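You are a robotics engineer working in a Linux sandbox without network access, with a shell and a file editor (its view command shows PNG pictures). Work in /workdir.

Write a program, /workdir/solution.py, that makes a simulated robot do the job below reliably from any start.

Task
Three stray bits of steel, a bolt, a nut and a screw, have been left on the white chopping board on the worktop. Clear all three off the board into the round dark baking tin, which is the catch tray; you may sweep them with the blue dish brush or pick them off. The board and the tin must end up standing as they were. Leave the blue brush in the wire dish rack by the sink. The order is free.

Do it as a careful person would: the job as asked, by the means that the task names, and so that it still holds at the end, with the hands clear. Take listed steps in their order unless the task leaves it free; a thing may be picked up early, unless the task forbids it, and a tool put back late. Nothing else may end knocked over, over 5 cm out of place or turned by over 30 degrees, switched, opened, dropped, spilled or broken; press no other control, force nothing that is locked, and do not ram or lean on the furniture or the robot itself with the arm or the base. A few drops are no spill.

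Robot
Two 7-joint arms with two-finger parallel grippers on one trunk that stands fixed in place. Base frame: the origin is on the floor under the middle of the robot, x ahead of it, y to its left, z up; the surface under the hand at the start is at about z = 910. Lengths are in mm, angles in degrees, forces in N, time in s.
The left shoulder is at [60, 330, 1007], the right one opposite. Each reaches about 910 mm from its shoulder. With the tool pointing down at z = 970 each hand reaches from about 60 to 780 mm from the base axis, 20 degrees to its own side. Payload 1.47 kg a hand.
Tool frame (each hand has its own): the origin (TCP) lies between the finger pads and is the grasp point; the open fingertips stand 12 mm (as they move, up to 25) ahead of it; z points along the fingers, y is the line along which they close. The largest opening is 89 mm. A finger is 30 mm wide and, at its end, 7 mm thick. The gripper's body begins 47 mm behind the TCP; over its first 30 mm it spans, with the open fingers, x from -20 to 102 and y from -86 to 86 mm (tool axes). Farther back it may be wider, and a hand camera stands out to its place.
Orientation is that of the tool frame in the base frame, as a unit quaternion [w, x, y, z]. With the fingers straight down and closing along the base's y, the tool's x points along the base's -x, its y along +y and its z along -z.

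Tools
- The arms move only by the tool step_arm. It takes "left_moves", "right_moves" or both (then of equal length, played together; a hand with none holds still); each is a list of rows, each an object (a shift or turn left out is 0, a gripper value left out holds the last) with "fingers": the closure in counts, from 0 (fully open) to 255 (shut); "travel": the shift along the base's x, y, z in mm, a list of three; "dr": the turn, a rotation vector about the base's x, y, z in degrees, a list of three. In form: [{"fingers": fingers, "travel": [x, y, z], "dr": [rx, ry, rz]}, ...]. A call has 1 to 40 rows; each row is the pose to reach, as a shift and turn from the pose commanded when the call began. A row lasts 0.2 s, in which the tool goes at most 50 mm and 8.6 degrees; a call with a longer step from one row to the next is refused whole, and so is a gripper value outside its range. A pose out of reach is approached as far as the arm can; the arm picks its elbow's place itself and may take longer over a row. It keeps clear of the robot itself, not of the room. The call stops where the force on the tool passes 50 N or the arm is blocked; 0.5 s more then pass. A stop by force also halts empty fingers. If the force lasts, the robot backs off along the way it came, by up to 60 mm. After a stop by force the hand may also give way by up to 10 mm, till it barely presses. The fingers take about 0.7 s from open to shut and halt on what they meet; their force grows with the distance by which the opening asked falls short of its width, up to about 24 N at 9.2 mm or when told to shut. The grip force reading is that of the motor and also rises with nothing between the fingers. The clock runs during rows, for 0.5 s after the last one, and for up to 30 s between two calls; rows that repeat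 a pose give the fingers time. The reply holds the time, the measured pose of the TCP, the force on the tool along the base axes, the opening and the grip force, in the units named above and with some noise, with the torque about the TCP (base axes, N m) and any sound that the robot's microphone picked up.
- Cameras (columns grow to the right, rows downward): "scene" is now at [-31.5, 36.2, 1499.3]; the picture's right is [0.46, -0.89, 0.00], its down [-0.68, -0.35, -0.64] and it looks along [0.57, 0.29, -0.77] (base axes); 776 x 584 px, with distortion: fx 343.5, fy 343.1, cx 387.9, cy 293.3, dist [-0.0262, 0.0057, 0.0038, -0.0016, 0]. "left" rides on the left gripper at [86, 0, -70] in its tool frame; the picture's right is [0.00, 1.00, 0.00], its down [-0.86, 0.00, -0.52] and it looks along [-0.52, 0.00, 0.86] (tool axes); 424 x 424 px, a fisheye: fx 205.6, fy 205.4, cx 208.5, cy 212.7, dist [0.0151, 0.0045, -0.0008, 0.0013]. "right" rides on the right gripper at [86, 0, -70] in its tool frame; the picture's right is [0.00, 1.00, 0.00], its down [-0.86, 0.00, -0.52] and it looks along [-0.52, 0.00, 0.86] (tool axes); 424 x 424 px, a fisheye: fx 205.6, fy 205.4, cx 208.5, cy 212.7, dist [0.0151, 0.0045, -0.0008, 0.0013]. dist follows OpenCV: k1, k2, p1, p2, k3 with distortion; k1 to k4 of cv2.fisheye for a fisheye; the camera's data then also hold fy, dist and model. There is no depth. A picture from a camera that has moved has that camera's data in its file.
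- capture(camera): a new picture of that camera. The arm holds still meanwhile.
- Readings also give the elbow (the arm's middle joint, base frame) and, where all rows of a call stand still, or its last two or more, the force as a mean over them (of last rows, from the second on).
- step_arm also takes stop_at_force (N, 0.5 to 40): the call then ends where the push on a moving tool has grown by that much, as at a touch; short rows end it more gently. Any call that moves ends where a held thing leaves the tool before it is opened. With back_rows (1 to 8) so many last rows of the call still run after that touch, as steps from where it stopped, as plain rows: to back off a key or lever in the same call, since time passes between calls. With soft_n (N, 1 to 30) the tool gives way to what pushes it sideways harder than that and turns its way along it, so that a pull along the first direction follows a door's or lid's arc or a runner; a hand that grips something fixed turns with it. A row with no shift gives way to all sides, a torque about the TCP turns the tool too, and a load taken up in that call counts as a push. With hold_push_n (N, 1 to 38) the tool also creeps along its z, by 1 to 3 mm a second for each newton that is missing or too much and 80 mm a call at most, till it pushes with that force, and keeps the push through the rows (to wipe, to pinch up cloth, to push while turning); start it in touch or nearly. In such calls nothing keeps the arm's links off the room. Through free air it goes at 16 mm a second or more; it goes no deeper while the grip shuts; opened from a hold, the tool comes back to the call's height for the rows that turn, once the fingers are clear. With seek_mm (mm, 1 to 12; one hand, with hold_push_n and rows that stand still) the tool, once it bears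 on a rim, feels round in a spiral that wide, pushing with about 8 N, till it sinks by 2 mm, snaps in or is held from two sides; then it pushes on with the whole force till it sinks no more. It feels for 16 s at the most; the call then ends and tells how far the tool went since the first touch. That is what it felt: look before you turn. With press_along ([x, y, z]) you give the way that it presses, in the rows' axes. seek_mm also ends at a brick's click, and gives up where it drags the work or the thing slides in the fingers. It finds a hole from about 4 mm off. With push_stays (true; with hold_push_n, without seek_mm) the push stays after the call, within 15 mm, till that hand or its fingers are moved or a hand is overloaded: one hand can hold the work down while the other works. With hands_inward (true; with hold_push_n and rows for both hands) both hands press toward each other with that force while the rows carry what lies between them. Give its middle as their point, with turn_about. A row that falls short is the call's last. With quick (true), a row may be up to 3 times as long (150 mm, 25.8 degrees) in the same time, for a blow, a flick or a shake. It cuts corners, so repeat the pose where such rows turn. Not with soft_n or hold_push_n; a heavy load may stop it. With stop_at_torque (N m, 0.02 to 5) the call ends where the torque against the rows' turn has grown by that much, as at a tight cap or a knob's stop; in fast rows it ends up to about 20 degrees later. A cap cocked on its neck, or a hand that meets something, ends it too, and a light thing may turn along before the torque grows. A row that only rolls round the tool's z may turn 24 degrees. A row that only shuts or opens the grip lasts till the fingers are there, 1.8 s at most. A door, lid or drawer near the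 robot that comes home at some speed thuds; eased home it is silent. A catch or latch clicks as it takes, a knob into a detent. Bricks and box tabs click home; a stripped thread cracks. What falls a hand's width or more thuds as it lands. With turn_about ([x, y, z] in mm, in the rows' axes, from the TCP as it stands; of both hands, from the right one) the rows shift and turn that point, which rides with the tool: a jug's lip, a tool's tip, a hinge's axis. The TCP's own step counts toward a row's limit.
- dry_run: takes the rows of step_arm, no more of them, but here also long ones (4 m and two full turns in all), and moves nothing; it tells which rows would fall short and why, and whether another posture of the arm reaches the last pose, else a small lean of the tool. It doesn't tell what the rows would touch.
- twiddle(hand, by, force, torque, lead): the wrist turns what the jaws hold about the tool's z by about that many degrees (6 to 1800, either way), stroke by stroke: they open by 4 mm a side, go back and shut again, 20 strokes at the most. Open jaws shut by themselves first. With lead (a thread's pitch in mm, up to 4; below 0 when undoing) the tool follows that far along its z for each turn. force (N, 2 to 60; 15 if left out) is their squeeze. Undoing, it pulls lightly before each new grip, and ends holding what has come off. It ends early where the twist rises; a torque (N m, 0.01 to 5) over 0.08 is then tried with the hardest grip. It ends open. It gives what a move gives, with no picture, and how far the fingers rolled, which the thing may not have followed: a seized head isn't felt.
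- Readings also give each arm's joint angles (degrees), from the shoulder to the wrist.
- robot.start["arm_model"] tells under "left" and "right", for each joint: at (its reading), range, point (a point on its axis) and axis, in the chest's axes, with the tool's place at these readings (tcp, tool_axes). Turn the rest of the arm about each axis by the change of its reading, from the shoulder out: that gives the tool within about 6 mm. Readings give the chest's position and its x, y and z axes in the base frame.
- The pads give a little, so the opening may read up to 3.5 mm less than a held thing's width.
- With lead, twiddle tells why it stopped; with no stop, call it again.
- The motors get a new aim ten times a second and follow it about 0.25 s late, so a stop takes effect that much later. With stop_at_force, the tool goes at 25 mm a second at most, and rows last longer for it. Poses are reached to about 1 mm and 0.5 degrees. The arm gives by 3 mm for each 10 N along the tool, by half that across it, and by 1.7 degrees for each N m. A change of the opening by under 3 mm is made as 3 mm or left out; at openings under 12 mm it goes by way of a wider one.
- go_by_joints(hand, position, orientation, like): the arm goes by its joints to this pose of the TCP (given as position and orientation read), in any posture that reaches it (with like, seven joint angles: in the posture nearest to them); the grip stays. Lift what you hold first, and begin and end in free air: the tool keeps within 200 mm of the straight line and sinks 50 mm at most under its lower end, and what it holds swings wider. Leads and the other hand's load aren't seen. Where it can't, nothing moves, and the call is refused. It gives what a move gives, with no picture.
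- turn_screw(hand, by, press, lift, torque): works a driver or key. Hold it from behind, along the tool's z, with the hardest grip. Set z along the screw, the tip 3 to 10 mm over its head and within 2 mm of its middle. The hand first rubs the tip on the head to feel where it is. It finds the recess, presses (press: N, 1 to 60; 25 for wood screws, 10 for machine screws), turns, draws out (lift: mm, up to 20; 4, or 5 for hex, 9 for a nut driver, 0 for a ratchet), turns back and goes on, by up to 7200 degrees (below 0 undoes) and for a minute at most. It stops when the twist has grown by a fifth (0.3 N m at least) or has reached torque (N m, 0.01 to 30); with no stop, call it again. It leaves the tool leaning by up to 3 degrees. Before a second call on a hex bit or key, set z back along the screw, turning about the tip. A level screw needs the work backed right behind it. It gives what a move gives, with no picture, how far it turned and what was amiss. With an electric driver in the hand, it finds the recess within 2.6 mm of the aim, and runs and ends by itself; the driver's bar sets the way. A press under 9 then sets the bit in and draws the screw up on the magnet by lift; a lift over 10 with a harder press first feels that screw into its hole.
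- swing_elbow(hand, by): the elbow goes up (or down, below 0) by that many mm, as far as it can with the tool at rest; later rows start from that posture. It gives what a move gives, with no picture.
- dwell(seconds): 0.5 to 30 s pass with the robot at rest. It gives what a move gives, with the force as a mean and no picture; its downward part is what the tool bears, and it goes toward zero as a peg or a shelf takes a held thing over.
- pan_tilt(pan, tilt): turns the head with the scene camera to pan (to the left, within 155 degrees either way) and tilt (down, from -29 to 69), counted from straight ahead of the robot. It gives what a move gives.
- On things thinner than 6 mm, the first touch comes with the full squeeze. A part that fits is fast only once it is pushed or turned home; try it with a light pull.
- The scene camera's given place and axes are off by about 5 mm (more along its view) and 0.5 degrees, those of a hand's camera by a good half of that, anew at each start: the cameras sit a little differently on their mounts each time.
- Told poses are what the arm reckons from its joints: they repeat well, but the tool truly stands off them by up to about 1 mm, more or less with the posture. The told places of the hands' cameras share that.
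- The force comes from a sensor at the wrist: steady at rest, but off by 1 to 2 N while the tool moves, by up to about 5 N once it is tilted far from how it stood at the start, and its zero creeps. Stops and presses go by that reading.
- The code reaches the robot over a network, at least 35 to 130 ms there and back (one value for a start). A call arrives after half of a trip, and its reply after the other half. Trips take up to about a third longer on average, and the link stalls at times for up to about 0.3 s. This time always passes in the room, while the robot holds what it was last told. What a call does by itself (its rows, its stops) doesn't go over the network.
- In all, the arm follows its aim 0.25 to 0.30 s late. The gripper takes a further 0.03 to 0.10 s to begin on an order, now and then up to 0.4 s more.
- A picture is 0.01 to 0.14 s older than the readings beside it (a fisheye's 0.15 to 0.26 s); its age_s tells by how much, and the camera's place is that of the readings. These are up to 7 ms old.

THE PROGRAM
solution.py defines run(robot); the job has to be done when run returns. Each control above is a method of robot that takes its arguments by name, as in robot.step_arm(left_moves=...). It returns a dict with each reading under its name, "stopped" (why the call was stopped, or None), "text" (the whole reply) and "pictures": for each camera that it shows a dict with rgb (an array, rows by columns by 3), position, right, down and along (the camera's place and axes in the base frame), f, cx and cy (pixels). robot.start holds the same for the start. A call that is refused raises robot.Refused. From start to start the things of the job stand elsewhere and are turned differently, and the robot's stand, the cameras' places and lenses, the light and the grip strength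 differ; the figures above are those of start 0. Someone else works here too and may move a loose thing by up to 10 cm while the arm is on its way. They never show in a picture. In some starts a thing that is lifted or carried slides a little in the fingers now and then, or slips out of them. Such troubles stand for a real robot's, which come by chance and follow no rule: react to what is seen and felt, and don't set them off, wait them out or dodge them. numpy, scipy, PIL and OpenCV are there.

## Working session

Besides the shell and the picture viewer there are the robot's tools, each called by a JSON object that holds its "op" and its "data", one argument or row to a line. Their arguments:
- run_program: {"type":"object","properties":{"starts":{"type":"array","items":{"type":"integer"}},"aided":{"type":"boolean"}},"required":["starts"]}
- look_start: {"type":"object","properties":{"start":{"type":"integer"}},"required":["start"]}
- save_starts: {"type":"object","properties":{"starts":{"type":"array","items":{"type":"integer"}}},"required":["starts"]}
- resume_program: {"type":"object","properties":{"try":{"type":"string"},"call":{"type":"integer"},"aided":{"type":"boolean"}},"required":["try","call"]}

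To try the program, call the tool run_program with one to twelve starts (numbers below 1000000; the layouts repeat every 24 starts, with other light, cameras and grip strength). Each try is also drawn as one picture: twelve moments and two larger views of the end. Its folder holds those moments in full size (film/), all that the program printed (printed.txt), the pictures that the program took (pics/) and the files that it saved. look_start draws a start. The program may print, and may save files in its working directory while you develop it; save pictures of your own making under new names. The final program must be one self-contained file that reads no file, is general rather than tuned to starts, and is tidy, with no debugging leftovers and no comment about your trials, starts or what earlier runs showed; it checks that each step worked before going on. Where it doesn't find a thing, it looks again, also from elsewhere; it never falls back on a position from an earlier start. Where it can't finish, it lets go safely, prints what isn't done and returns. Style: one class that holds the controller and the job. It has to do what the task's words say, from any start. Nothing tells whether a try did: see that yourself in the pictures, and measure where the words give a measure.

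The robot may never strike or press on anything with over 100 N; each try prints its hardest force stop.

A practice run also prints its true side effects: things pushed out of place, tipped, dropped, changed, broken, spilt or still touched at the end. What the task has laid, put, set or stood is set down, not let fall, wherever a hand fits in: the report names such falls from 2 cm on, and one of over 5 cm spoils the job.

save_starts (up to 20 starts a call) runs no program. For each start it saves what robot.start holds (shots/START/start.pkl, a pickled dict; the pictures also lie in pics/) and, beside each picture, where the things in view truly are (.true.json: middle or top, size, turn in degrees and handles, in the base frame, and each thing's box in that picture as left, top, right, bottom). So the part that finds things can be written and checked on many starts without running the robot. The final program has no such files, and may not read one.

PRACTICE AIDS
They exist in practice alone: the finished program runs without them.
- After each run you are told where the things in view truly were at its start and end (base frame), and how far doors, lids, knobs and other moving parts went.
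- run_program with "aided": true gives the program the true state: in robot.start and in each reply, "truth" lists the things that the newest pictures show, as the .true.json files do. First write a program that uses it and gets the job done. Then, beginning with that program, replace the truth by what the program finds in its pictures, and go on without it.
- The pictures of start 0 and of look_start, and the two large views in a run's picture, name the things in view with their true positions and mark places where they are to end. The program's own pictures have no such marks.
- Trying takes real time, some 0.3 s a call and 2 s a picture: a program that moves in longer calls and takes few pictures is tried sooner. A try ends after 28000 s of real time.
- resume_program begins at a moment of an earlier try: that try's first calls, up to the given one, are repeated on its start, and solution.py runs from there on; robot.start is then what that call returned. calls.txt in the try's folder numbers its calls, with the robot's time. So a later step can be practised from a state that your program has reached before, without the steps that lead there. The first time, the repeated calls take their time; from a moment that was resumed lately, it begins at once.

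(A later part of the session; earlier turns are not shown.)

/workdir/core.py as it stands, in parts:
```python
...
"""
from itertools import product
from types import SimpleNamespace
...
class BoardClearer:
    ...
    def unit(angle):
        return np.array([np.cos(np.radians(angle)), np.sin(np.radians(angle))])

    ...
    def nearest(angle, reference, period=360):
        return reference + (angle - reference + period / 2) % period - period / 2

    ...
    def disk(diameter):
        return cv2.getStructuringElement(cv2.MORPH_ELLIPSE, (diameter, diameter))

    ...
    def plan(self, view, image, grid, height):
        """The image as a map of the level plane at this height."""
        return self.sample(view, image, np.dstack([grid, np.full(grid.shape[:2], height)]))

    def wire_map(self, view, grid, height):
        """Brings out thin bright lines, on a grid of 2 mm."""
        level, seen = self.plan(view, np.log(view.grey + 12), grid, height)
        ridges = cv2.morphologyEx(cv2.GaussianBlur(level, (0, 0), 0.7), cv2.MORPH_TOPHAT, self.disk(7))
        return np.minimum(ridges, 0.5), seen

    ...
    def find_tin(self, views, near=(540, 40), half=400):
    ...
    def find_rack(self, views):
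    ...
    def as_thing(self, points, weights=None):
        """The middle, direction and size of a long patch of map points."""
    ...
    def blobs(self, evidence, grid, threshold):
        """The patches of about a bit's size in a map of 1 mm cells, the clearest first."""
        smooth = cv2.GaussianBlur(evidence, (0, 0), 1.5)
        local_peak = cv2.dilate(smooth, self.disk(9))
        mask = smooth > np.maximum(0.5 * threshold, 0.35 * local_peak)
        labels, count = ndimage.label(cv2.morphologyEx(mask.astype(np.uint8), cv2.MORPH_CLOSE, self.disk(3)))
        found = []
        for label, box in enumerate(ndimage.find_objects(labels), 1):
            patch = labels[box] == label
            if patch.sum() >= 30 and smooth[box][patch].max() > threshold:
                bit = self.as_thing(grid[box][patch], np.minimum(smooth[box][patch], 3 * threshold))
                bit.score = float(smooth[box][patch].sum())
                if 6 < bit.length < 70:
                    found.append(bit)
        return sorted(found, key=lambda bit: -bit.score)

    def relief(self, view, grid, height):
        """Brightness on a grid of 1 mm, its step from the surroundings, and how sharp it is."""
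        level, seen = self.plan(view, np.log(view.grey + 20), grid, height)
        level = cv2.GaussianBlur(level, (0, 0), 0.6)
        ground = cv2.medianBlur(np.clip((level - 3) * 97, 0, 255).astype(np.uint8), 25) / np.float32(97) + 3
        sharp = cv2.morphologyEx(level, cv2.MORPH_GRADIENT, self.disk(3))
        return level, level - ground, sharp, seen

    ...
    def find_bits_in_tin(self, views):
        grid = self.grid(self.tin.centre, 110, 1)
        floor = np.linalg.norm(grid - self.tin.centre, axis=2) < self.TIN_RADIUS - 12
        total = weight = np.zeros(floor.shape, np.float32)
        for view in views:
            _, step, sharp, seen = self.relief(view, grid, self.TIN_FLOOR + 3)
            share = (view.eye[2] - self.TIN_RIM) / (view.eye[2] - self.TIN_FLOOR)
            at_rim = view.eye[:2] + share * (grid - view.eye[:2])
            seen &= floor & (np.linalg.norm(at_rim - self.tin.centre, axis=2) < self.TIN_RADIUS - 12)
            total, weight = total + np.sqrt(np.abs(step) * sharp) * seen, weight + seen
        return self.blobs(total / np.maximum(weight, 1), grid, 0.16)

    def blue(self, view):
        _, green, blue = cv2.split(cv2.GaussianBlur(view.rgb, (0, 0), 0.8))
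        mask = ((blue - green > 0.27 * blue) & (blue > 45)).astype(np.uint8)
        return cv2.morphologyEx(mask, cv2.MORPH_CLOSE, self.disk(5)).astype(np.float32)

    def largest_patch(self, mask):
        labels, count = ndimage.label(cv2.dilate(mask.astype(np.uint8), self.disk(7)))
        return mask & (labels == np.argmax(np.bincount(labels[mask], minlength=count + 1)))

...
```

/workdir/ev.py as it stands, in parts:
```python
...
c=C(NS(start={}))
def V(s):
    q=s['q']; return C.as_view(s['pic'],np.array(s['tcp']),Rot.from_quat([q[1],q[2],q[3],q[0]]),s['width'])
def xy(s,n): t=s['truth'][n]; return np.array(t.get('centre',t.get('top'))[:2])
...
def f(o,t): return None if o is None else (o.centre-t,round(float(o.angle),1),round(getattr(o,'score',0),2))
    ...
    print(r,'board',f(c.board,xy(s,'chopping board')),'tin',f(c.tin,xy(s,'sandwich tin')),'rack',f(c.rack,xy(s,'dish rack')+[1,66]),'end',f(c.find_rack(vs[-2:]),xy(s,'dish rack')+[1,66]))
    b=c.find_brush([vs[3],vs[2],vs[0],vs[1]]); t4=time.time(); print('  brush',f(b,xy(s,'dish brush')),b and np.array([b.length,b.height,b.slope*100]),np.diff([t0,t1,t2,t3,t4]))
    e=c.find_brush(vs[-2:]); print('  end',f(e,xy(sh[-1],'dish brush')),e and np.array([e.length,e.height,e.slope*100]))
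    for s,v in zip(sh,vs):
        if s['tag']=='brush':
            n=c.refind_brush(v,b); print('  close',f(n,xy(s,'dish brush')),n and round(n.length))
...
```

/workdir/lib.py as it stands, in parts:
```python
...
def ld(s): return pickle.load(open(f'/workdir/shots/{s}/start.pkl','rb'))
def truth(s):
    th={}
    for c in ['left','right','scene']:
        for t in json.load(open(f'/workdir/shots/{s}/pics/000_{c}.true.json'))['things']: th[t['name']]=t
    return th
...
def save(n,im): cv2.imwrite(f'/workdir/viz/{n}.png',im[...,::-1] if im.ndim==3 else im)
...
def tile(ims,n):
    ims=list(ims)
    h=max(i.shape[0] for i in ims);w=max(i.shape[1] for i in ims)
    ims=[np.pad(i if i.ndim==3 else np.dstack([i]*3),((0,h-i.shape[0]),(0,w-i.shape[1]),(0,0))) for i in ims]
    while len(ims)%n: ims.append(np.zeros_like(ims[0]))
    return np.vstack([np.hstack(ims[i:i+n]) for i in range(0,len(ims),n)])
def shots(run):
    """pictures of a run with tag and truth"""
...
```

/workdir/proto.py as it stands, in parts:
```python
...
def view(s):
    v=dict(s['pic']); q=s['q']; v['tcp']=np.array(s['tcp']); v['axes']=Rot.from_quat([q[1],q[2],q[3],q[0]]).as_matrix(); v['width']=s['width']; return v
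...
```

View /workdir/viz/d1.png

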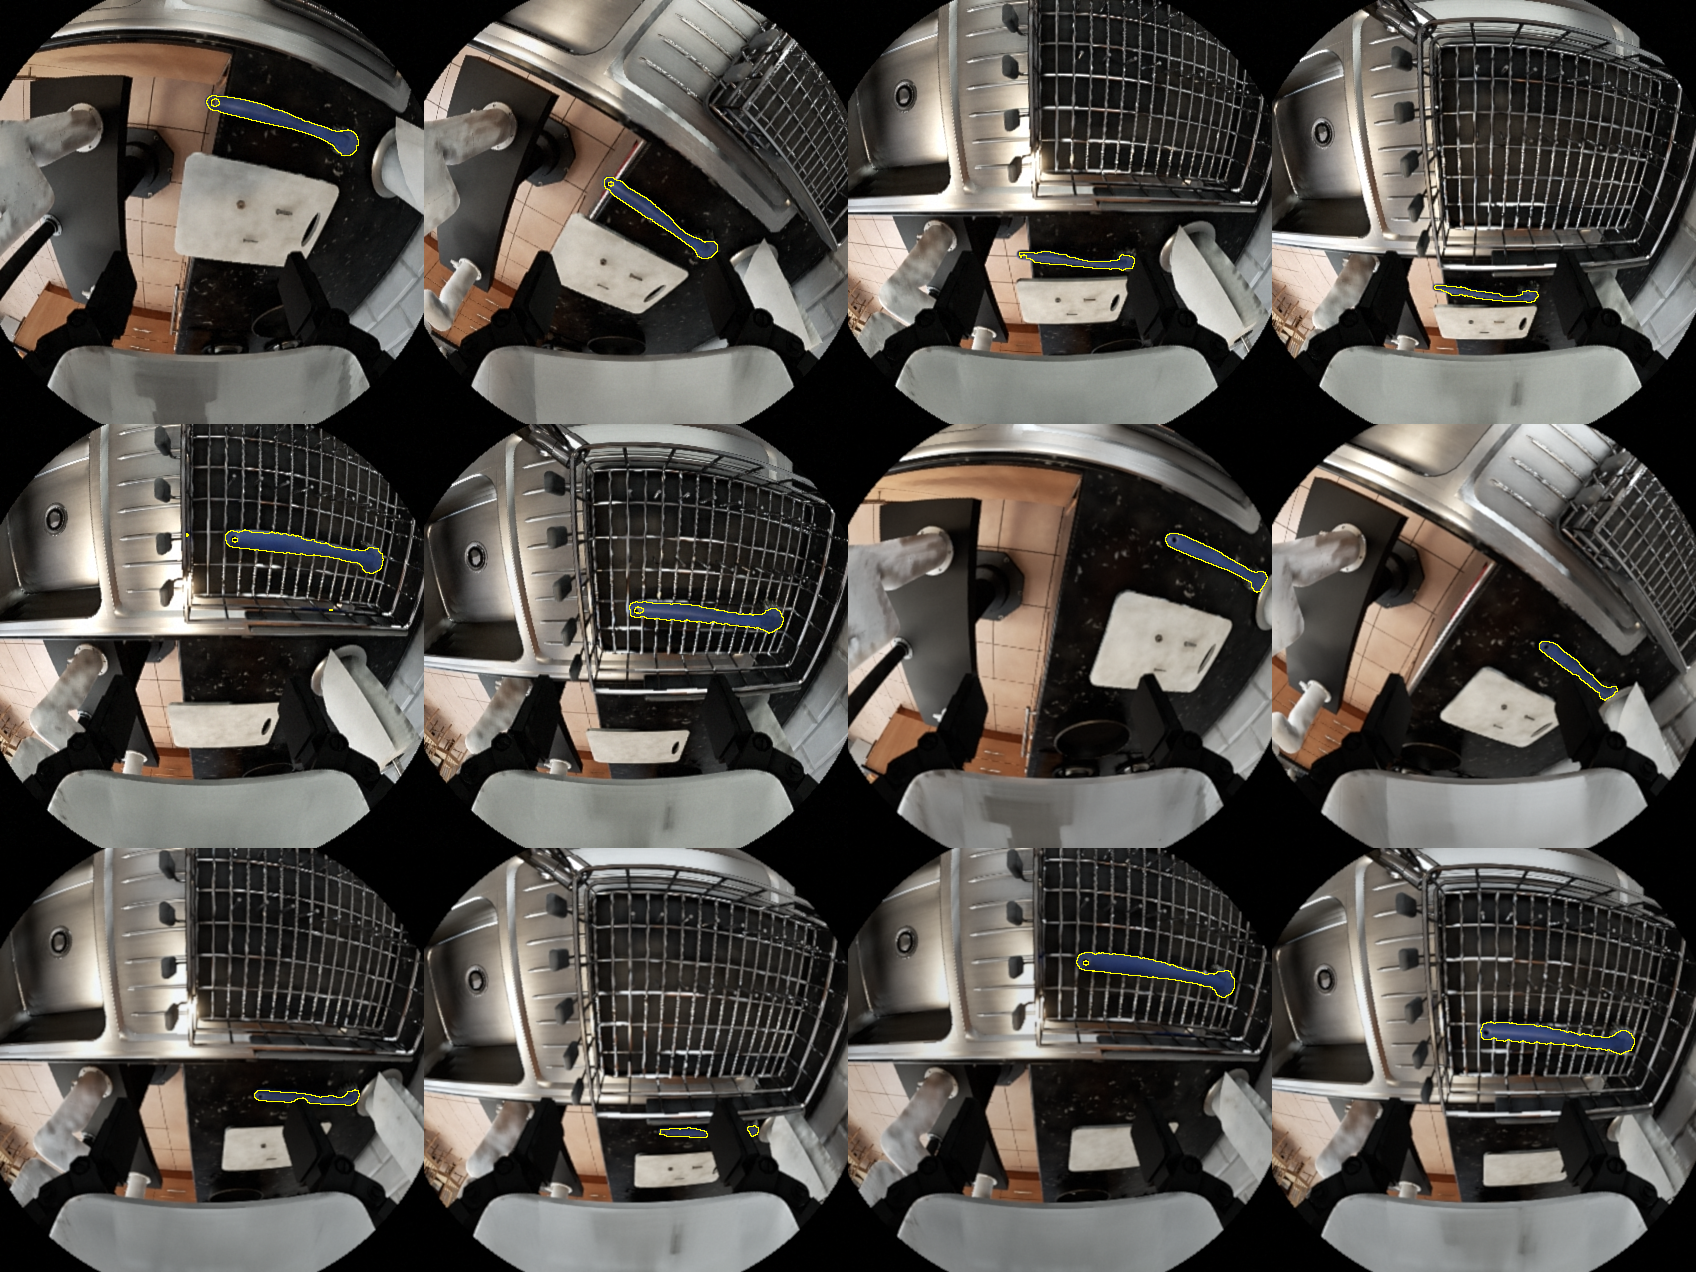

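```bash
cd /workdir && cat > dbg1.py <<'E'
from ev import *
for r in [2,3]:
    sh=shots(f'runs/005_start{r}'); vs=[V(s) for s in sh]
    for idx in [(3,2),(-2,-1)]:
        grid = c.grid((520, 480), 440, 4)
        heights = np.arange(c.WORKTOP - 10, c.RACK_RIM + 40, 5)
        sol=[]
        for i in idx:
            v=vs[i]; blue=c.blue(v)
            L=[c.plan(v,blue,grid,h) for h in heights]
            sol.append(np.array([(a>0.5)&s for a,s in L])); print(v.eye,v.tcp,sol[-1].sum(),np.array([(a>0.5) for a,s in L]).sum())
        s=sol[0]&sol[1]; print(s.sum(axis=(1,2)))
        p=c.largest_patch(s.any(0)); print(p.sum(),grid[p].min(0),grid[p].max(0), sh[idx[0]]['truth']['dish brush'])
E
python dbg1.py
```

```text
[ 363.   413.9 1220.6] [ 379.1  329.7 1149.9] 9086 9086
[ 331.6  543.1 1219.3] [ 380.5  471.  1148.9] 6581 9507
[148 174 194 212 217 218 206 196 185 152 123  95  66  43  16   4   0   0
   0   0   0   0   0   0   0   0   0   0   0   0   0   0   0   0   0   0]
273 [360. 400.] [576. 424.] {'name': 'dish brush', 'centre': [487.0, 420.0, 930.0], 'size': [250.0, 50.0, 39.0], 'yaw': 0.0, 'tilt': 0, 'foot_top_z': [910.0, 949.0], 'handles': [[422.0, 419.0, 923.0]]}
[ 437.8  705.4 1229.4] [ 439.4  619.3 1158.6] 11768 11768
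[ 469.8  806.6 1220.6] [ 470.4  720.2 1150.1] 12032 12032
[144 162 169 203 221 249 270 298 307 330 341 347 331 314 289 256 220 177
 142 107  68  48  32  24  17  12   6   1   0   0   0   0   0   0   0   0]
618 [464. 656.] [772. 704.] {'name': 'dish brush', 'centre': [592.0, 690.0, 961.0], 'size': [250.0, 50.0, 39.0], 'yaw': 0.0, 'tilt': 1, 'foot_top_z': [939.0, 982.0], 'handles': [[527.0, 690.0, 953.0]]}
[ 364.8  413.3 1219.9] [ 380.2  329.4 1149.1] 10620 10620
[ 330.4  542.  1219.9] [ 380.   470.9 1149.8] 1242 10612
[53 53 54 56 50 45 40 33 33 24 16  9  6  2  0  0  0  0  0  0  0  0  0  0
  0  0  0  0  0  0  0  0  0  0  0  0]
89 [728. 436.] [836. 460.] {'name': 'dish brush', 'centre': [656.0, 442.0, 930.0], 'size': [250.0, 50.0, 39.0], 'yaw': 0.0, 'tilt': 0, 'foot_top_z': [910.0, 949.0], 'handles': [[591.0, 441.0, 923.0]]}
[ 438.8  705.2 1230. ] [ 440.1  619.6 1159.3] 12358 12358
[ 468.8  805.5 1221.1] [ 469.2  719.8 1150.5] 12656 12656
[144 163 175 193 213 242 267 298 316 333 339 340 341 338 316 289 253 215
 176 137  97  67  39  28  22  15   8   5   1   1   0   0   0   0   0   0]
614 [468. 656.] [784. 708.] {'name': 'dish brush', 'centre': [591.0, 692.0, 961.0], 'size': [250.0, 50.0, 39.0], 'yaw': 0.0, 'tilt': 1, 'foot_top_z': [939.0, 982.0], 'handles': [[526.0, 691.0, 953.0]]}
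```

```bash
cd /workdir && cat > dbg2.py <<'E'
from lib import *
np.set_printoptions(precision=0,suppress=True)
for s in range(14):
    t=truth(s); st=ld(s)
    g=lambda n: np.array(t[n].get('centre',t[n].get('top'))[:2]) if n in t else None
    b=t.get('dish brush'); roll=[n for n in t if 'roll' in n]
    bo=g('chopping board')
    r=g(roll[0]) if roll else bo+[250,196]
    out=f"{s} L{np.array(st['left_position'])} R{np.array(st['right_position'])} board{bo} tin{g('sandwich tin')} rack{g('dish rack')} roll-board{r-bo}"
    if b:
        c=np.array(b['centre'][:2]); a=(b['yaw']+90)%180-90; u=np.array([np.cos(np.radians(a)),np.sin(np.radians(a))])
        out+=f" brush{c} a{a:.0f} cam-roll {np.linalg.norm(c+102*u-r)-68:.0f}"
    print(out)
print(sorted(t))
E
python dbg2.py; cat runs/005_start2/printed.txt | grep -n -i -E "MOVED|left the tool|want|offset" | sed -n 1,200p | cut -c1-170 | grep -B3 -A1 -E "MOVED|left the" | head -60
```

```text
0 L[ 379.  439. 1251.] R[ 317.   50. 1146.] board[460. 209.] tin[440. -21.] rack[490. 730.] roll-board[250. 196.] brush[375. 447.] a32 cam-roll 198
1 L[ 331.  387. 1275.] R[ 319.   26. 1201.] board[560. 224.] tin[475.  -7.] rack[590. 730.] roll-board[250. 196.] brush[545. 424.] a29 cam-roll 116
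2 L[ 302.  390. 1268.] R[ 320.   20. 1235.] board[487. 240.] tin[666. -39.] rack[590. 680.] roll-board[250. 196.] brush[487. 420.] a0 cam-roll 81
3 L[ 359.  482. 1168.] R[ 320.  -11. 1203.] board[617. 240.] tin[534. -29.] rack[581. 744.] roll-board[250. 196.] brush[656. 442.] a0 cam-roll 41
4 L[ 260.  383. 1216.] R[ 316.   54. 1146.] board[445. 240.] tin[546. -39.] rack[540. 680.] roll-board[250. 196.] brush[474. 446.] a-19 cam-roll 59
5 L[ 273.  281. 1228.] R[ 317.   54. 1146.] board[438. 240.] tin[518.  -1.] rack[540. 680.] roll-board[250. 196.] brush[438. 420.] a0 cam-roll 81
6 L[ 319.  475. 1210.] R[ 392.   13. 1146.] board[453. 240.] tin[596.   3.] rack[530. 744.] roll-board[250. 196.] brush[430. 450.] a23 cam-roll 119
7 L[ 351.  428. 1228.] R[ 320.   23. 1146.] board[560. 230.] tin[514.   0.] rack[590. 730.] roll-board[250. 196.] brush[497. 463.] a53 cam-roll 210
8 L[ 305.  392. 1196.] R[ 318.   36. 1146.] board[405. 290.] tin[420.  41.] rack[490. 730.] roll-board[250. 196.] brush[431. 478.] a-23 cam-roll 71
9 L[ 415.  454. 1194.] R[ 319.   34. 1146.] board[558. 290.] tin[497. -20.] rack[531. 794.] roll-board[250. 196.] brush[469. 499.] a-17 cam-roll 174
10 L[ 268.  285. 1250.] R[ 318.   41. 1146.] board[467. 240.] tin[470. -10.] rack[540. 680.] roll-board[250. 196.] brush[497. 441.] a-27 cam-roll 68
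11 L[ 361.  428. 1226.] R[ 317.   51. 1146.] board[517. 290.] tin[545.  49.] rack[590. 730.] roll-board[250. 196.] brush[545. 435.] a2 cam-roll 61
12 L[ 292.  419. 1176.] R[ 320.   20. 1198.] board[510. 194.] tin[617. -48.] rackNone roll-board[250. 196.] brush[543. 394.] a32 cam-roll 75
13 L[ 317.  337. 1192.] R[ 318.   43. 1146.] board[460. 193.] tin[538. -43.] rack[490. 680.] roll-board[250. 196.] brush[401. 452.] a7 cam-roll 153
['bolt', 'chopping board', 'dish brush', 'dish rack', 'dishwasher power button', 'dishwasher programme button', 'dishwasher start button', 'front left burner cap', 'front left pan support', 'kitchen roll', 'sandwich tin', 'steel nut', 'steel screw']
15:28.1 l want None at [493.4, 199.9, 945.5] yaw -180 [ 0. -0.] F [0.0, -0.6, 1.6] w 7.6 27.6 J [-10  -2  27 123   1  59  16] Ez 1302.0  
16:30.1 l want [493. 200. 992.] at [492.8, 199.7, 991.1] yaw -180 [ 0. -0.] F [-0.2, -0.2, -0.4] w 7.2 27.8 J [-10  -5  26 118   2  66  15] Ez 1302.9  
17:32.4 l want [627.5 -54.2 992. ] at [627.5, -54.3, 991.6] yaw -211 [ 5. -3.] F [0.3, -0.2, 0.0] w 7.2 28.1 J [ 19  45  30  54 -22  80  12] Ez 1182.0  
18:  MOVED steel screw [487.0, 200.0, 925.0] [623.0, -54.0, 970.0] -121.0 6
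19:33.4 l want [627.5 -54.2 950. ] at [627.6, -54.4, 950.4] yaw -211 [ 5. -3.] F [0.0, -0.2, -0.2] w 7.2 27.5 J [ 17  44  30  62 -22  73  12] Ez 1184.0  
--
21:36.6 l want None at [627.3, -53.7, 940.3] yaw -211 [ 5. -3.] F [0.1, -0.2, -0.4] w 24.5 0.1 J [ 17  44  30  63 -22  71  12] Ez 1183.9  
22:37.6 l want [627.5 -54.2 992. ] at [627.3, -54.0, 991.4] yaw -211 [ 5. -3.] F [0.1, -0.5, -0.7] w 24.5 0.1 J [ 19  44  29  54 -21  79  11] Ez 1184.0  
23:39.8 l want [ 614.8   -7.8 1002. ] at [615.1, -8.2, 1004.0] yaw -211 [ 5. -3.] F [-0.2, -0.2, -0.2] w 88.7 0.1 J [ 11  34  31  69 -18  75   9] Ez 1222.9  
24:  MOVED steel screw [623.0, -54.0, 970.0] [623.0, -53.0, 918.0] -122.0 0
25:42.1 l want [ 437.  240. 1007.] at [436.6, 241.0, 1006.8] yaw -180 [0. 0.] F [0.2, -0.2, 0.0] w 88.7 0.1 J [-10 -18  20 128   7  70   7] Ez 1299.9  
26:43.5 l want [447. 270. 992.] at [447.8, 269.0, 991.8] yaw -180 [ 0. -0.] F [-0.3, -0.2, -0.1] w 36.7 0.0 J [-12 -17  18 129   6  67   4] Ez 1301.9  
27:  MOVED steel nut [447.0, 270.0, 924.0] [506.0, 236.0, 924.0] -89.0 0
28:45.4 l want [506. 236. 992.] at [504.7, 236.8, 991.4] yaw -179 [ 0. -0.] F [0.2, -0.2, -0.1] w 36.7 0.0 J [-11  -4  22 117   2  67  12] Ez 1303.0  
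--
32:49.7 l want None at [506.5, 235.9, 945.9] yaw -179 [ 0. -0.] F [0.5, -0.9, 2.4] w 14.8 27.9 J [-10  -1  22 122   0  59  13] Ez 1301.0  
33:51.7 l want [506. 236. 992.] at [506.1, 234.9, 990.9] yaw -179 [ 0. -0.] F [-0.2, -0.1, -0.1] w 14.8 27.8 J [-10  -4  22 117   2  67  12] Ez 1302.1  
34:54.1 l want [644.6 -26.  992. ] at [645.0, -26.1, 990.2] yaw -211 [ 5. -3.] F [-0.1, -0.3, -0.3] w 14.8 28.0 J [ 18  45  27  54 -20  80   8] Ez 1183.0  
35:  MOVED steel nut [506.0, 236.0, 924.0] [646.0, -28.0, 969.0] -122.0 6
36:55.1 l want [644.6 -26.  950. ] at [644.7, -25.5, 951.4] yaw -211 [ 5. -3.] F [0.0, -0.5, 0.0] w 14.8 27.5 J [ 16  43  27  63 -20  72   9] Ez 1188.9  
--
38:58.6 l want None at [644.5, -25.3, 939.7] yaw -211 [ 5. -3.] F [0.0, -0.2, 0.0] w 24.8 0.0 J [ 16  44  27  64 -20  71   9] Ez 1186.0  
39:59.6 l want [644.6 -26.  992. ] at [644.2, -27.0, 991.9] yaw -211 [ 5. -3.] F [0.0, -0.1, -0.3] w 24.8 0.1 J [ 18  44  26  54 -19  79   8] Ez 1184.0  
40:60.8 l want [ 614.8   -7.8 1002. ] at [615.0, -7.4, 1002.1] yaw -211 [ 5. -3.] F [0.1, -0.2, -0.1] w 88.4 0.1 J [ 13  34  28  70 -16  74   8] Ez 1225.0  
41:  MOVED steel nut [646.0, -28.0, 969.0] [645.0, -27.0, 917.0] -122.0 0
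42:63.1 l want [ 437.  240. 1007.] at [436.2, 239.8, 1006.9] yaw -180 [0. 0.] F [0.1, -0.4, 0.3] w 88.4 0.0 J [ -7 -18  18 128   6  70   8] Ez 1301.0  
--
47:69.2 l want None at [532.8, 269.4, 945.7] yaw -180 [ 0. -0.] F [0.0, -1.2, 1.7] w 9.5 27.3 J [ -9   2  17 118  -1  60   8] Ez 1297.9  
48:71.2 l want [533. 270. 992.] at [533.5, 270.8, 990.2] yaw -180 [ 0. -0.] F [-0.2, -0.3, -0.1] w 9.5 28.2 J [ -9   1  16 112   0  67   7] Ez 1299.0  
49:73.4 l want [661.8   2.2 992. ] at [662.0, 1.9, 993.2] yaw -211 [ 5. -3.] F [0.0, 0.0, 0.2] w 9.5 27.3 J [ 17  44  23  54 -17  79   4] Ez 1184.8  
50:  MOVED bolt [527.0, 270.0, 926.0] [656.0, 4.0, 973.0] -121.0 6
51:74.5 l want [661.8   2.2 950. ] at [661.5, 2.5, 948.9] yaw -211 [ 5. -3.] F [-0.1, -0.2, 0.0] w 9.5 27.4 J [ 15  43  23  62 -16  71   4] Ez 1188.1  
--
53:77.6 l want None at [661.6, 2.6, 940.0] yaw -211 [ 5. -3.] F [-0.3, -0.2, 0.4] w 24.5 0.0 J [ 15  43  23  64 -17  70   5] Ez 1188.0  
54:78.6 l want [661.8   2.2 992. ] at [662.3, 1.8, 991.0] yaw -211 [ 5. -3.] F [0.1, -0.3, -0.3] w 24.5 0.1 J [ 17  44  23  54 -16  79   4] Ez 1184.9  
55:80.0 l want [ 614.8   -7.8 1002. ] at [614.1, -7.4, 1002.4] yaw -211 [ 5. -3.] F [0.1, -0.3, 0.1] w 88.7 0.1 J [ 16  33  24  69 -14  74   8] Ez 1226.1  
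56:  MOVED bolt [656.0, 4.0, 973.0] [656.0, 4.0, 919.0] -121.0 0
57:83.3 l want [ 487.  420. 1002.] at [487.6, 419.7, 1002.3] yaw -180 [0. 0.] F [-0.3, -0.6, 0.5] w 50.8 0.1 J [-16  -8   4 119   1  68 -12] Ez 1304.0  
--
60:89.6 l want [487.1 420.3 936.2] at [487.7, 420.2, 936.6] yaw -180 [0. 0.] F [-0.4, -0.5, 0.1] w 50.8 0.0 J [-16  -4   4 127   0  57 -12] Ez 1303.0  
61:90.8 l want None at [487.6, 420.2, 936.4] yaw -180 [0. 0.] F [-0.3, -0.5, 0.1] w 20.0 28.1 J [-16  -4   4 127   0  57 -12] Ez 1303.3  
62:91.6 l want [487. 420. 975.] at [486.1, 420.1, 974.8] yaw -180 [0. 0.] F [-0.3, -0.2, -0.2] w 18.7 1.5 J [-16  -7   4 123   1  64 -12] Ez 1304.2  
63:  MOVED dish brush [487.0, 420.0, 930.0] [477.0, 423.0, 932.0] 0.0 4
64:92.2 l want [ 487.  420. 1000.] at [486.5, 419.9, 981.2] yaw -180 [0. 0.] F [-0.3, -0.3, 0.1] w 0.0 20.9 J [-16  -7   4 122   1  65 -12] Ez 1303.9 stopped in row 1 (le
65:  MOVED dish brush [477.0, 423.0, 932.0] [475.0, 424.0, 929.0] 0.0 4
66:93.7 l want None at [486.5, 419.8, 981.1] yaw -180 [0. 0.] F [-0.4, -0.1, -0.1] w 88.7 0.1 J [-16  -7   4 122   0  65 -12] Ez 1303.9  
--
70:101.4 l want [475.  424.  936.4] at [475.1, 424.4, 936.0] yaw -180 [0. 0.] F [-0.5, -0.1, -0.1] w 50.8 0.2 J [-16  -6   3 129   1  57 -13] Ez 1304.2  
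71:102.6 l want None at [474.9, 424.8, 935.9] yaw -180 [0. 0.] F [-0.2, -0.1, 0.0] w 20.3 28.0 J [-16  -6   3 129   1  57 -14] Ez 1304.2  
72:103.4 l want [475. 424. 975.] at [475.0, 423.2, 975.3] yaw -180 [0. 0.] F [0.0, -0.4, 0.1] w 20.3 0.0 J [-16  -9   3 125   0  64 -13] Ez 1305.0  
73:  MOVED dish brush [475.0, 424.0, 929.0] [469.0, 423.0, 939.0] 2.0 7
74:104.0 l want [ 475.  424. 1000.] at [475.5, 423.4, 981.8] yaw -180 [0. 0.] F [0.0, -0.1, 0.1] w 0.0 22.5 J [-16  -9   3 124   0  65 -13] Ez 1305.0 stopped in row 1 (le
75:  MOVED dish brush [469.0, 423.0, 939.0] [466.0, 422.0, 929.0] 1.0 1
76:105.5 l want None at [475.3, 423.5, 981.8] yaw -180 [0. 0.] F [-0.3, -0.3, 0.2] w 88.7 0.1 J [-16  -9   3 124   1  65 -13] Ez 1305.0  
--
80:113.3 l want [466.  422.  936.5] at [466.0, 422.0, 936.5] yaw -179 [0. 0.] F [-0.4, -0.6, 0.1] w 50.8 0.1 J [-15  -8   2 131   1  57 -12] Ez 1303.9  
81:114.6 l want None at [466.1, 422.1, 936.7] yaw -179 [0. 0.] F [-0.4, -0.7, 0.1] w 20.3 27.7 J [-15  -8   2 131   1  57 -12] Ez 1303.9  
82:115.4 l want [466. 422. 975.] at [465.3, 421.5, 974.2] yaw -179 [0. 0.] F [-0.1, -0.4, -1.1] w 20.3 27.8 J [-15 -10   2 127   0  64 -12] Ez 1305.0  
83:  MOVED dish brush [466.0, 422.0, 929.0] [466.0, 421.0, 967.0] 1.0 1
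84:116.3 l want [ 466.  422. 1000.] at [466.2, 422.4, 1000.6] yaw -179 [0. 0.] F [-0.3, -0.4, -0.6] w 20.3 27.8 J [-15 -12   2 124   1  68 -13] Ez 1305.0  
```

```bash
cd /workdir && python - <<'E'
s=open('core.py').read()

# brush detectors
a=s.index('    def largest_patch(self, mask):')
s=s[:a]+'''    def outline_of_brush(self, view, grid, height):
        """The largest blue patch, as it would lie at this height."""
        blue = self.plan(view, self.blue(view), grid, height)[0] > 0.5
        labels, _ = ndimage.label(cv2.dilate(blue.astype(np.uint8), self.disk(7)))
        patch = blue & (labels == np.bincount(labels[blue], minlength=1).argmax())
        return self.as_thing(grid[patch]) if patch.sum() > 200 else None

    def find_brush(self, views):
        """The brush in space: its two ends lie where their lines of sight from two views meet."""
        grid, level = self.grid((520, 480), 540, 3), self.WORKTOP + 20
        outlines = [(view.eye, self.outline_of_brush(view, grid, level)) for view in views]
        found = []
        for pair in combinations([(eye, flat) for eye, flat in outlines if flat], 2):
            (first, _), (second, _) = pair
            ends, misfit = [], 0.0
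            for side in (-0.5, 0.5):
                rays = []
                for eye, flat in pair:
                    axis = self.unit(self.nearest(flat.angle, pair[0][1].angle, 180))
                    rays.append([*flat.centre + side * flat.length * axis, level] - eye)
                runs = np.linalg.lstsq(np.transpose([rays[0], -rays[1]]), second - first, rcond=None)[0]
                points = [first, second] + runs[:, None] * rays
                ends.append(points.mean(axis=0))
                misfit += np.linalg.norm(points[0] - points[1])
            middle, span = np.mean(ends, axis=0), ends[1] - ends[0]
            found.append(SimpleNamespace(
                centre=middle[:2], height=middle[2], angle=np.degrees(np.arctan2(span[1], span[0])),
                slope=span[2] / np.linalg.norm(span[:2]),
                misfit=misfit + abs(np.linalg.norm(span) - self.BRUSH_LENGTH)))
        brush = min(found, key=lambda candidate: candidate.misfit, default=None)
        return brush if brush and brush.misfit < 60 else None

    def refind_brush(self, view, brush):
        """The brush in one close view, at the height and slope that it had."""
        grid = self.grid(brush.centre, 260, 2)
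        height = brush.height + brush.slope * (grid - brush.centre) @ self.unit(brush.angle)
        now = self.outline_of_brush(view, grid, height)
        if not now or abs(now.length * np.hypot(1, brush.slope) - self.BRUSH_LENGTH) > 50:
            return None
        now.angle = self.nearest(now.angle, brush.angle, 180)
        now.height, now.slope = brush.height, brush.slope
        return now
'''
s=s.replace('from itertools import product','from itertools import combinations, product')
s=s.replace("0.35 * local_peak","0.5 * local_peak")
s=s.replace("floor = np.linalg.norm(grid - self.tin.centre, axis=2) < self.TIN_RADIUS - 12","floor = np.linalg.norm(grid - self.tin.centre, axis=2) < self.TIN_RADIUS - 18")
open('core.py','w').write(s)
e=open('ev.py').read()
e=e.replace("np.array([b.length,b.height,b.slope*100])","np.array([b.misfit,b.height,b.slope*100])").replace("np.array([e.length,e.height,e.slope*100])","np.array([e.misfit,e.height,e.slope*100])")
e=e.replace("        if s['tag']=='brush':","        if s['tag']=='tinheld': print('    tinheld',f(c.find_tin([v],c.tin.centre,240),xy(s,'sandwich tin')))\n        if s['tag']=='brush':")
open('ev.py','w').write(e)
E
python ev.py
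```

```text
2 board (array([-4., -3.]), 0.0, 0.76) tin (array([-6., -3.]), 95.0, 0.25) rack (array([-5., -2.]), 0.0, 0.32) end (array([-5., -4.]), -1.0, 0.27)
  brush (array([-5.6, -6.6]), 179.2, 0) [ 16.7 929.6 -12.9] [1.3 0.2 0.8 0.9]
  end (array([-6.5, -4.7]), 179.4, 0) [  9.4 957.8 -12.1]
    board bolt[-3.5  1.9] a-0 37x17 s145 | crew[-3.4  3.5] a2 35x14 s67 |  nut[-4.9  3.1] a-45 7x7 s27 |  nut[2.5 1.9] a82 18x10 s23
    bit bolt[-3.5  2.7] a-1 35x19 s115 | crew[-4.7  4.2] a3 33x15 s67 |  nut[6.2 7.7] a-45 19x6 s5
    tinheld (array([-2.,  3.]), 96.5, 0.36)
    tin crew[-3.7  3.9] a-31 31x6 s80
    board bolt[-1.5  3.5] a0 37x18 s144 |  nut[-1.1  3.5] a-24 15x17 s52
    bit bolt[-4.2  1.7] a0 34x16 s153 |  nut[-3.7  1. ] a-90 8x7 s35 |  nut[-69.5 -92. ] a-0 39x6 s17 |  nut[1.8 6.8] a-42 14x6 s16 |  nut[-97.9 -92. ] a0 10x4 s9
    bit bolt[-3.8  2.5] a-4 36x18 s132 |  nut[2.5 3. ] a-87 14x7 s32 |  nut[-5.2  2.5] a-90 7x6 s25
    tinheld (array([-2.,  3.]), 95.0, 0.31)
    tin  nut[-1.3  3.5] a-32 16x16 s89 | crew[-3.2  4.3] a-32 32x7 s85
    board bolt[-4.1  4.2] a-3 36x19 s142
    bit bolt[-3.8  3.9] a4 38x14 s114 | bolt[ -69.2 -125.4] a2 19x6 s8
    tinheld (array([-2.,  5.]), 96.5, 0.37)
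    tin bolt[-3.3  4.2] a-31 34x8 s197 |  nut[-2.   4.3] a-3 16x16 s90 | crew[-3.1  3.8] a-30 32x6 s71
  close (array([-11.6,   1.2]), 179.5, 0) 248
  close (array([-12.6,   2.4]), 179.5, 0) 250
  close (array([-12.6,   2.7]), 180.3, 0) 248
3 board (array([ 1., -3.]), 0.0, 0.81) tin (array([ 2., -3.]), 96.5, 0.37) rack (array([ 1., -2.]), 0.0, 0.28) end (array([ 3., -2.]), 0.0, 0.25)
  brush (array([-5.8, -2.3]), 179.4, 0) [ 15.5 935.  -10.5] [1.2 0.2 0.7 0.8]
  end (array([-1.1, -3.2]), 179.4, 0) [ 10.4 962.7 -13.4]
    board bolt[-2.5 -2.6] a-0 37x19 s161 | crew[-6.  -2.8] a9 37x18 s77 |  nut[ 1.6 -6.8] a63 23x11 s32 |  nut[-3.7 -1.2] a-16 7x6 s23 | bolt[19.4  7.6] a-70 10x6 s3
    bit bolt[-1.5 -1.3] a-0 37x19 s120 | crew[-3.6 -1.4] a4 33x17 s57 |  nut[5.8 1.8] a-55 10x4 s6
    tinheld (array([-2., -3.]), 95.0, 0.39)
    tin crew[-3.6 -0.1] a-37 32x10 s91
    board bolt[-1.5 -3.4] a-1 35x18 s154 |  nut[ 0.9 -6.3] a62 21x14 s51 | bolt[19.7  7.8] a-41 11x8 s5
    bit bolt[-1.5 -2.6] a1 33x17 s146 |  nut[ 2.8 -6.1] a72 21x10 s32
    tinheld (array([-4., -1.]), 98.0, 0.34)
    tin  nut[-1.7 -0.9] a-44 18x16 s90 | crew[-2.9 -0.9] a-38 33x8 s90
    board bolt[-2.  -0.5] a1 34x19 s170
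    bit bolt[-2.7 -2.3] a1 35x19 s103
    tinheld (array([-4., -1.]), 98.0, 0.37)
    tin bolt[-3.5 -0.6] a-34 35x9 s213 | crew[-3.5 -0.6] a-37 32x7 s93 |  nut[-2. -1.] a-45 18x16 s93
  close (array([-1.9, -3.8]), 178.8, 0) 236
5 board (array([-3.,  0.]), 0.0, 0.71) tin (array([-4.,  3.]), 93.5, 0.27) rack (array([41., -2.]), 0.0, 0.23) end (array([41., -2.]), 0.0, 0.2)
  brush (array([-6.9, -4.8]), -177.9, 0) [ 12.8 922.6 -16.3] [1.2 0.2 0.8 0.8]
  end (array([-4.8, -2. ]), 179.9, 0) [  9.9 954.1 -12.3]
    board bolt[1.6 1.6] a6 38x23 s124 | crew[-1.4  4.9] a3 32x13 s62 |  nut[4.1 0.8] a-17 14x13 s45
    bit bolt[ 0.  -0.7] a1 32x20 s95 | crew[3.  2.4] a3 34x10 s26
    bit bolt[-2.  -0.9] a3 34x15 s83 | crew[2.2 2.8] a7 36x10 s54 |  nut[-0.2  0.2] a88 8x7 s26 |  nut[ 5.3 -5.1] a40 15x8 s23 |  nut[-68.3  62. ] a5 34x10 s17
    tinheld (array([0., 1.]), 92.0, 0.3)
    tin crew[-0.9  4.3] a-38 29x6 s70
    board bolt[-2.2  2.4] a-1 33x17 s130 |  nut[-0.2  2.9] a34 7x6 s24 |  nut[7.6 1.3] a77 14x7 s20
    bit bolt[-1.5  2.4] a-2 31x16 s111 |  nut[4.5 2.9] a1 15x14 s56 |  nut[ -11.3 -120.7] a-1 53x7 s38 |  nut[ -46.  -122.1] a-3 8x6 s33 |  nut[-93.5  14.3] a49 16x9 s19 |  nut[ -69.7 -118.6] a-10 26x6 s13
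    tinheld (array([2., 3.]), 92.0, 0.26)
    tin  nut[0.6 2.6] a-47 17x15 s90 | crew[-0.8  4.1] a-36 30x6 s76
    board bolt[-1.8  1.4] a1 32x17 s136
    bit bolt[0.9 3.4] a3 34x14 s93
    tinheld (array([2., 3.]), 92.0, 0.3)
    tin bolt[-1.3  1.8] a-36 32x9 s184 |  nut[0.8 2.8] a-44 17x15 s78 | crew[-0.6  4.3] a-36 30x6 s69
  close (array([-13.9,   2.4]), -180.5, 0) 250
8 board (array([3., 4.]), 0.0, 0.8) tin (array([2., 3.]), 95.0, 0.29) rack (array([3., 4.]), 0.0, 0.29) end (array([3., 4.]), 0.0, 0.23)
  brush (array([-1.3,  5.3]), 157.3, 0) [  9.9 925.9 -11.8] [1.2 0.2 0.7 0.8]
  end (array([-1.2,  2.9]), 179.2, 0) [  7.  957.8 -18.9]
    board bolt[ 1.  -2.9] a2 36x20 s150 | crew[ 0.5 -1.7] a6 31x12 s75 |  nut[ 1.  -2.7] a-2 8x7 s32 |  nut[ 9.2 -3.9] a82 15x7 s22 |  nut[-92.5 -27. ] a-90 10x3 s4
    bit bolt[ 1.6 -3.3] a3 35x22 s111 | crew[ 1.5 -1.3] a6 35x14 s55 |  nut[-89.4 -46.5] a7 7x6 s4
    tinheld (array([ 0., -7.]), 95.0, 0.3)
    tin crew[-2.2 -3.2] a-38 30x7 s82
    board bolt[ 1.1 -2.4] a1 36x20 s156 |  nut[ 6.  -7.8] a60 23x14 s32 |  nut[ 0.7 -2.4] a-67 7x7 s31 |  nut[-92.6 -25.5] a-89 11x3 s5 |  nut[-92.6   3.4] a86 9x3 s2
    bit bolt[-0.4 -3.6] a2 35x19 s153 |  nut[ 0.2 -3.5] a86 7x6 s29 |  nut[ 8.6 -3. ] a-89 16x7 s25 |  nut[-92.4  -4. ] a-90 26x3 s9
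    tinheld (array([ 0., -7.]), 95.0, 0.25)
    tin  nut[ 0.5 -5. ] a-45 19x15 s100 | crew[-1.9 -3.8] a-39 30x7 s76
    board bolt[ 1.  -1.9] a2 36x20 s155 | bolt[-172.4    1.5] a-90 9x3 s5 | bolt[-172.5  -13. ] a-88 10x3 s3
    bit bolt[ 1.3 -3.3] a1 34x20 s109 | bolt[-169.     1.5] a88 41x8 s27 | bolt[-169.8  -27.8] a-75 10x6 s11
    tinheld (array([-2., -5.]), 96.5, 0.31)
    tin bolt[-1.5 -4.3] a-36 34x9 s204 |  nut[-0.  -4.6] a-47 18x14 s102 | crew[-2.2 -3.3] a-39 30x8 s79
  close (array([-7.3, -1.9]), 157.3, 0) 249
```

```bash
cd /workdir && cat > dbg1.py <<'E'
from ev import *
ims=[]
for r in [2,3,5,8]:
    sh=shots(f'runs/005_start{r}'); vs=[V(s) for s in sh]
    i=[k for k,s in enumerate(sh) if s['tag']=='board'][0]
    v=vs[i]; g=c.grid(xy(sh[i],'chopping board'),70,1)
    rgb,seen=c.plan(v,v.rgb,g,924.); level,step,sharp,seen=c.relief(v,g,924.)
    up=lambda a: cv2.resize(np.clip(a,0,255).astype(np.uint8)[::-1,::-1],None,fx=2.5,fy=2.5,interpolation=cv2.INTER_NEAREST)
    ims+=[up(rgb),up(128+step*300),up(np.sqrt(np.abs(step)*sharp)*800),up(sharp*500)]
save('d1',tile(ims,4))
sh=shots('runs/005_start5'); vs=[V(s) for s in sh]
g=c.grid((540,770),340,2)
ms=[c.wire_map(v,g,c.RACK_FLOOR) for v in vs[:2]]
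m=sum(a*b for a,b in ms)/np.maximum(1,sum(b*1. for a,b in ms))
im=np.dstack([np.clip(m*500,0,255).astype(np.uint8)]*3).copy()
for ctr,col in [(c.find_rack(vs[:2]).centre,(255,0,0)),(xy(sh[5],'dish rack')+[1,66],(0,255,0))]:
    p=lambda q:(int((q[1]-g[0,0,1])/2),int((q[0]-g[0,0,0])/2))
    cv2.rectangle(im,p(ctr-c.RACK_HALF),p(ctr+c.RACK_HALF),col,1)
save('d2',np.hstack([cv2.resize(im[::-1,::-1],(848,848)),np.vstack([v.rgb.astype(np.uint8) for v in vs[:2]])]))
print([ (s['truth'].get('dish rack'),s['truth'].get('rack body')) for s in (sh[5],sh[-1])], sh[-1]['truth']['dish brush'])
E
python dbg1.py
```

```text
[({'name': 'dish rack', 'top': [540.0, 680.0, 941.0], 'size': [320.0, 136.0], 'yaw': 0.0}, {'name': 'dish rack', 'centre': [531.0, 744.0, 973.0], 'size': [377.0, 302.0, 125.0], 'yaw': 0.0, 'tilt': 1, 'foot_top_z': [908.0, 1039.0]}), ({'name': 'dish rack', 'top': [540.0, 680.0, 941.0], 'size': [320.0, 136.0], 'yaw': 0.0}, {'name': 'dish rack', 'centre': [531.0, 744.0, 973.0], 'size': [377.0, 302.0, 125.0], 'yaw': 0.0, 'tilt': 1, 'foot_top_z': [908.0, 1039.0]})] {'name': 'dish brush', 'centre': [540.0, 691.0, 961.0], 'size': [250.0, 50.0, 39.0], 'yaw': 0.0, 'tilt': 1, 'foot_top_z': [939.0, 982.0], 'handles': [[475.0, 690.0, 953.0]]}
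```

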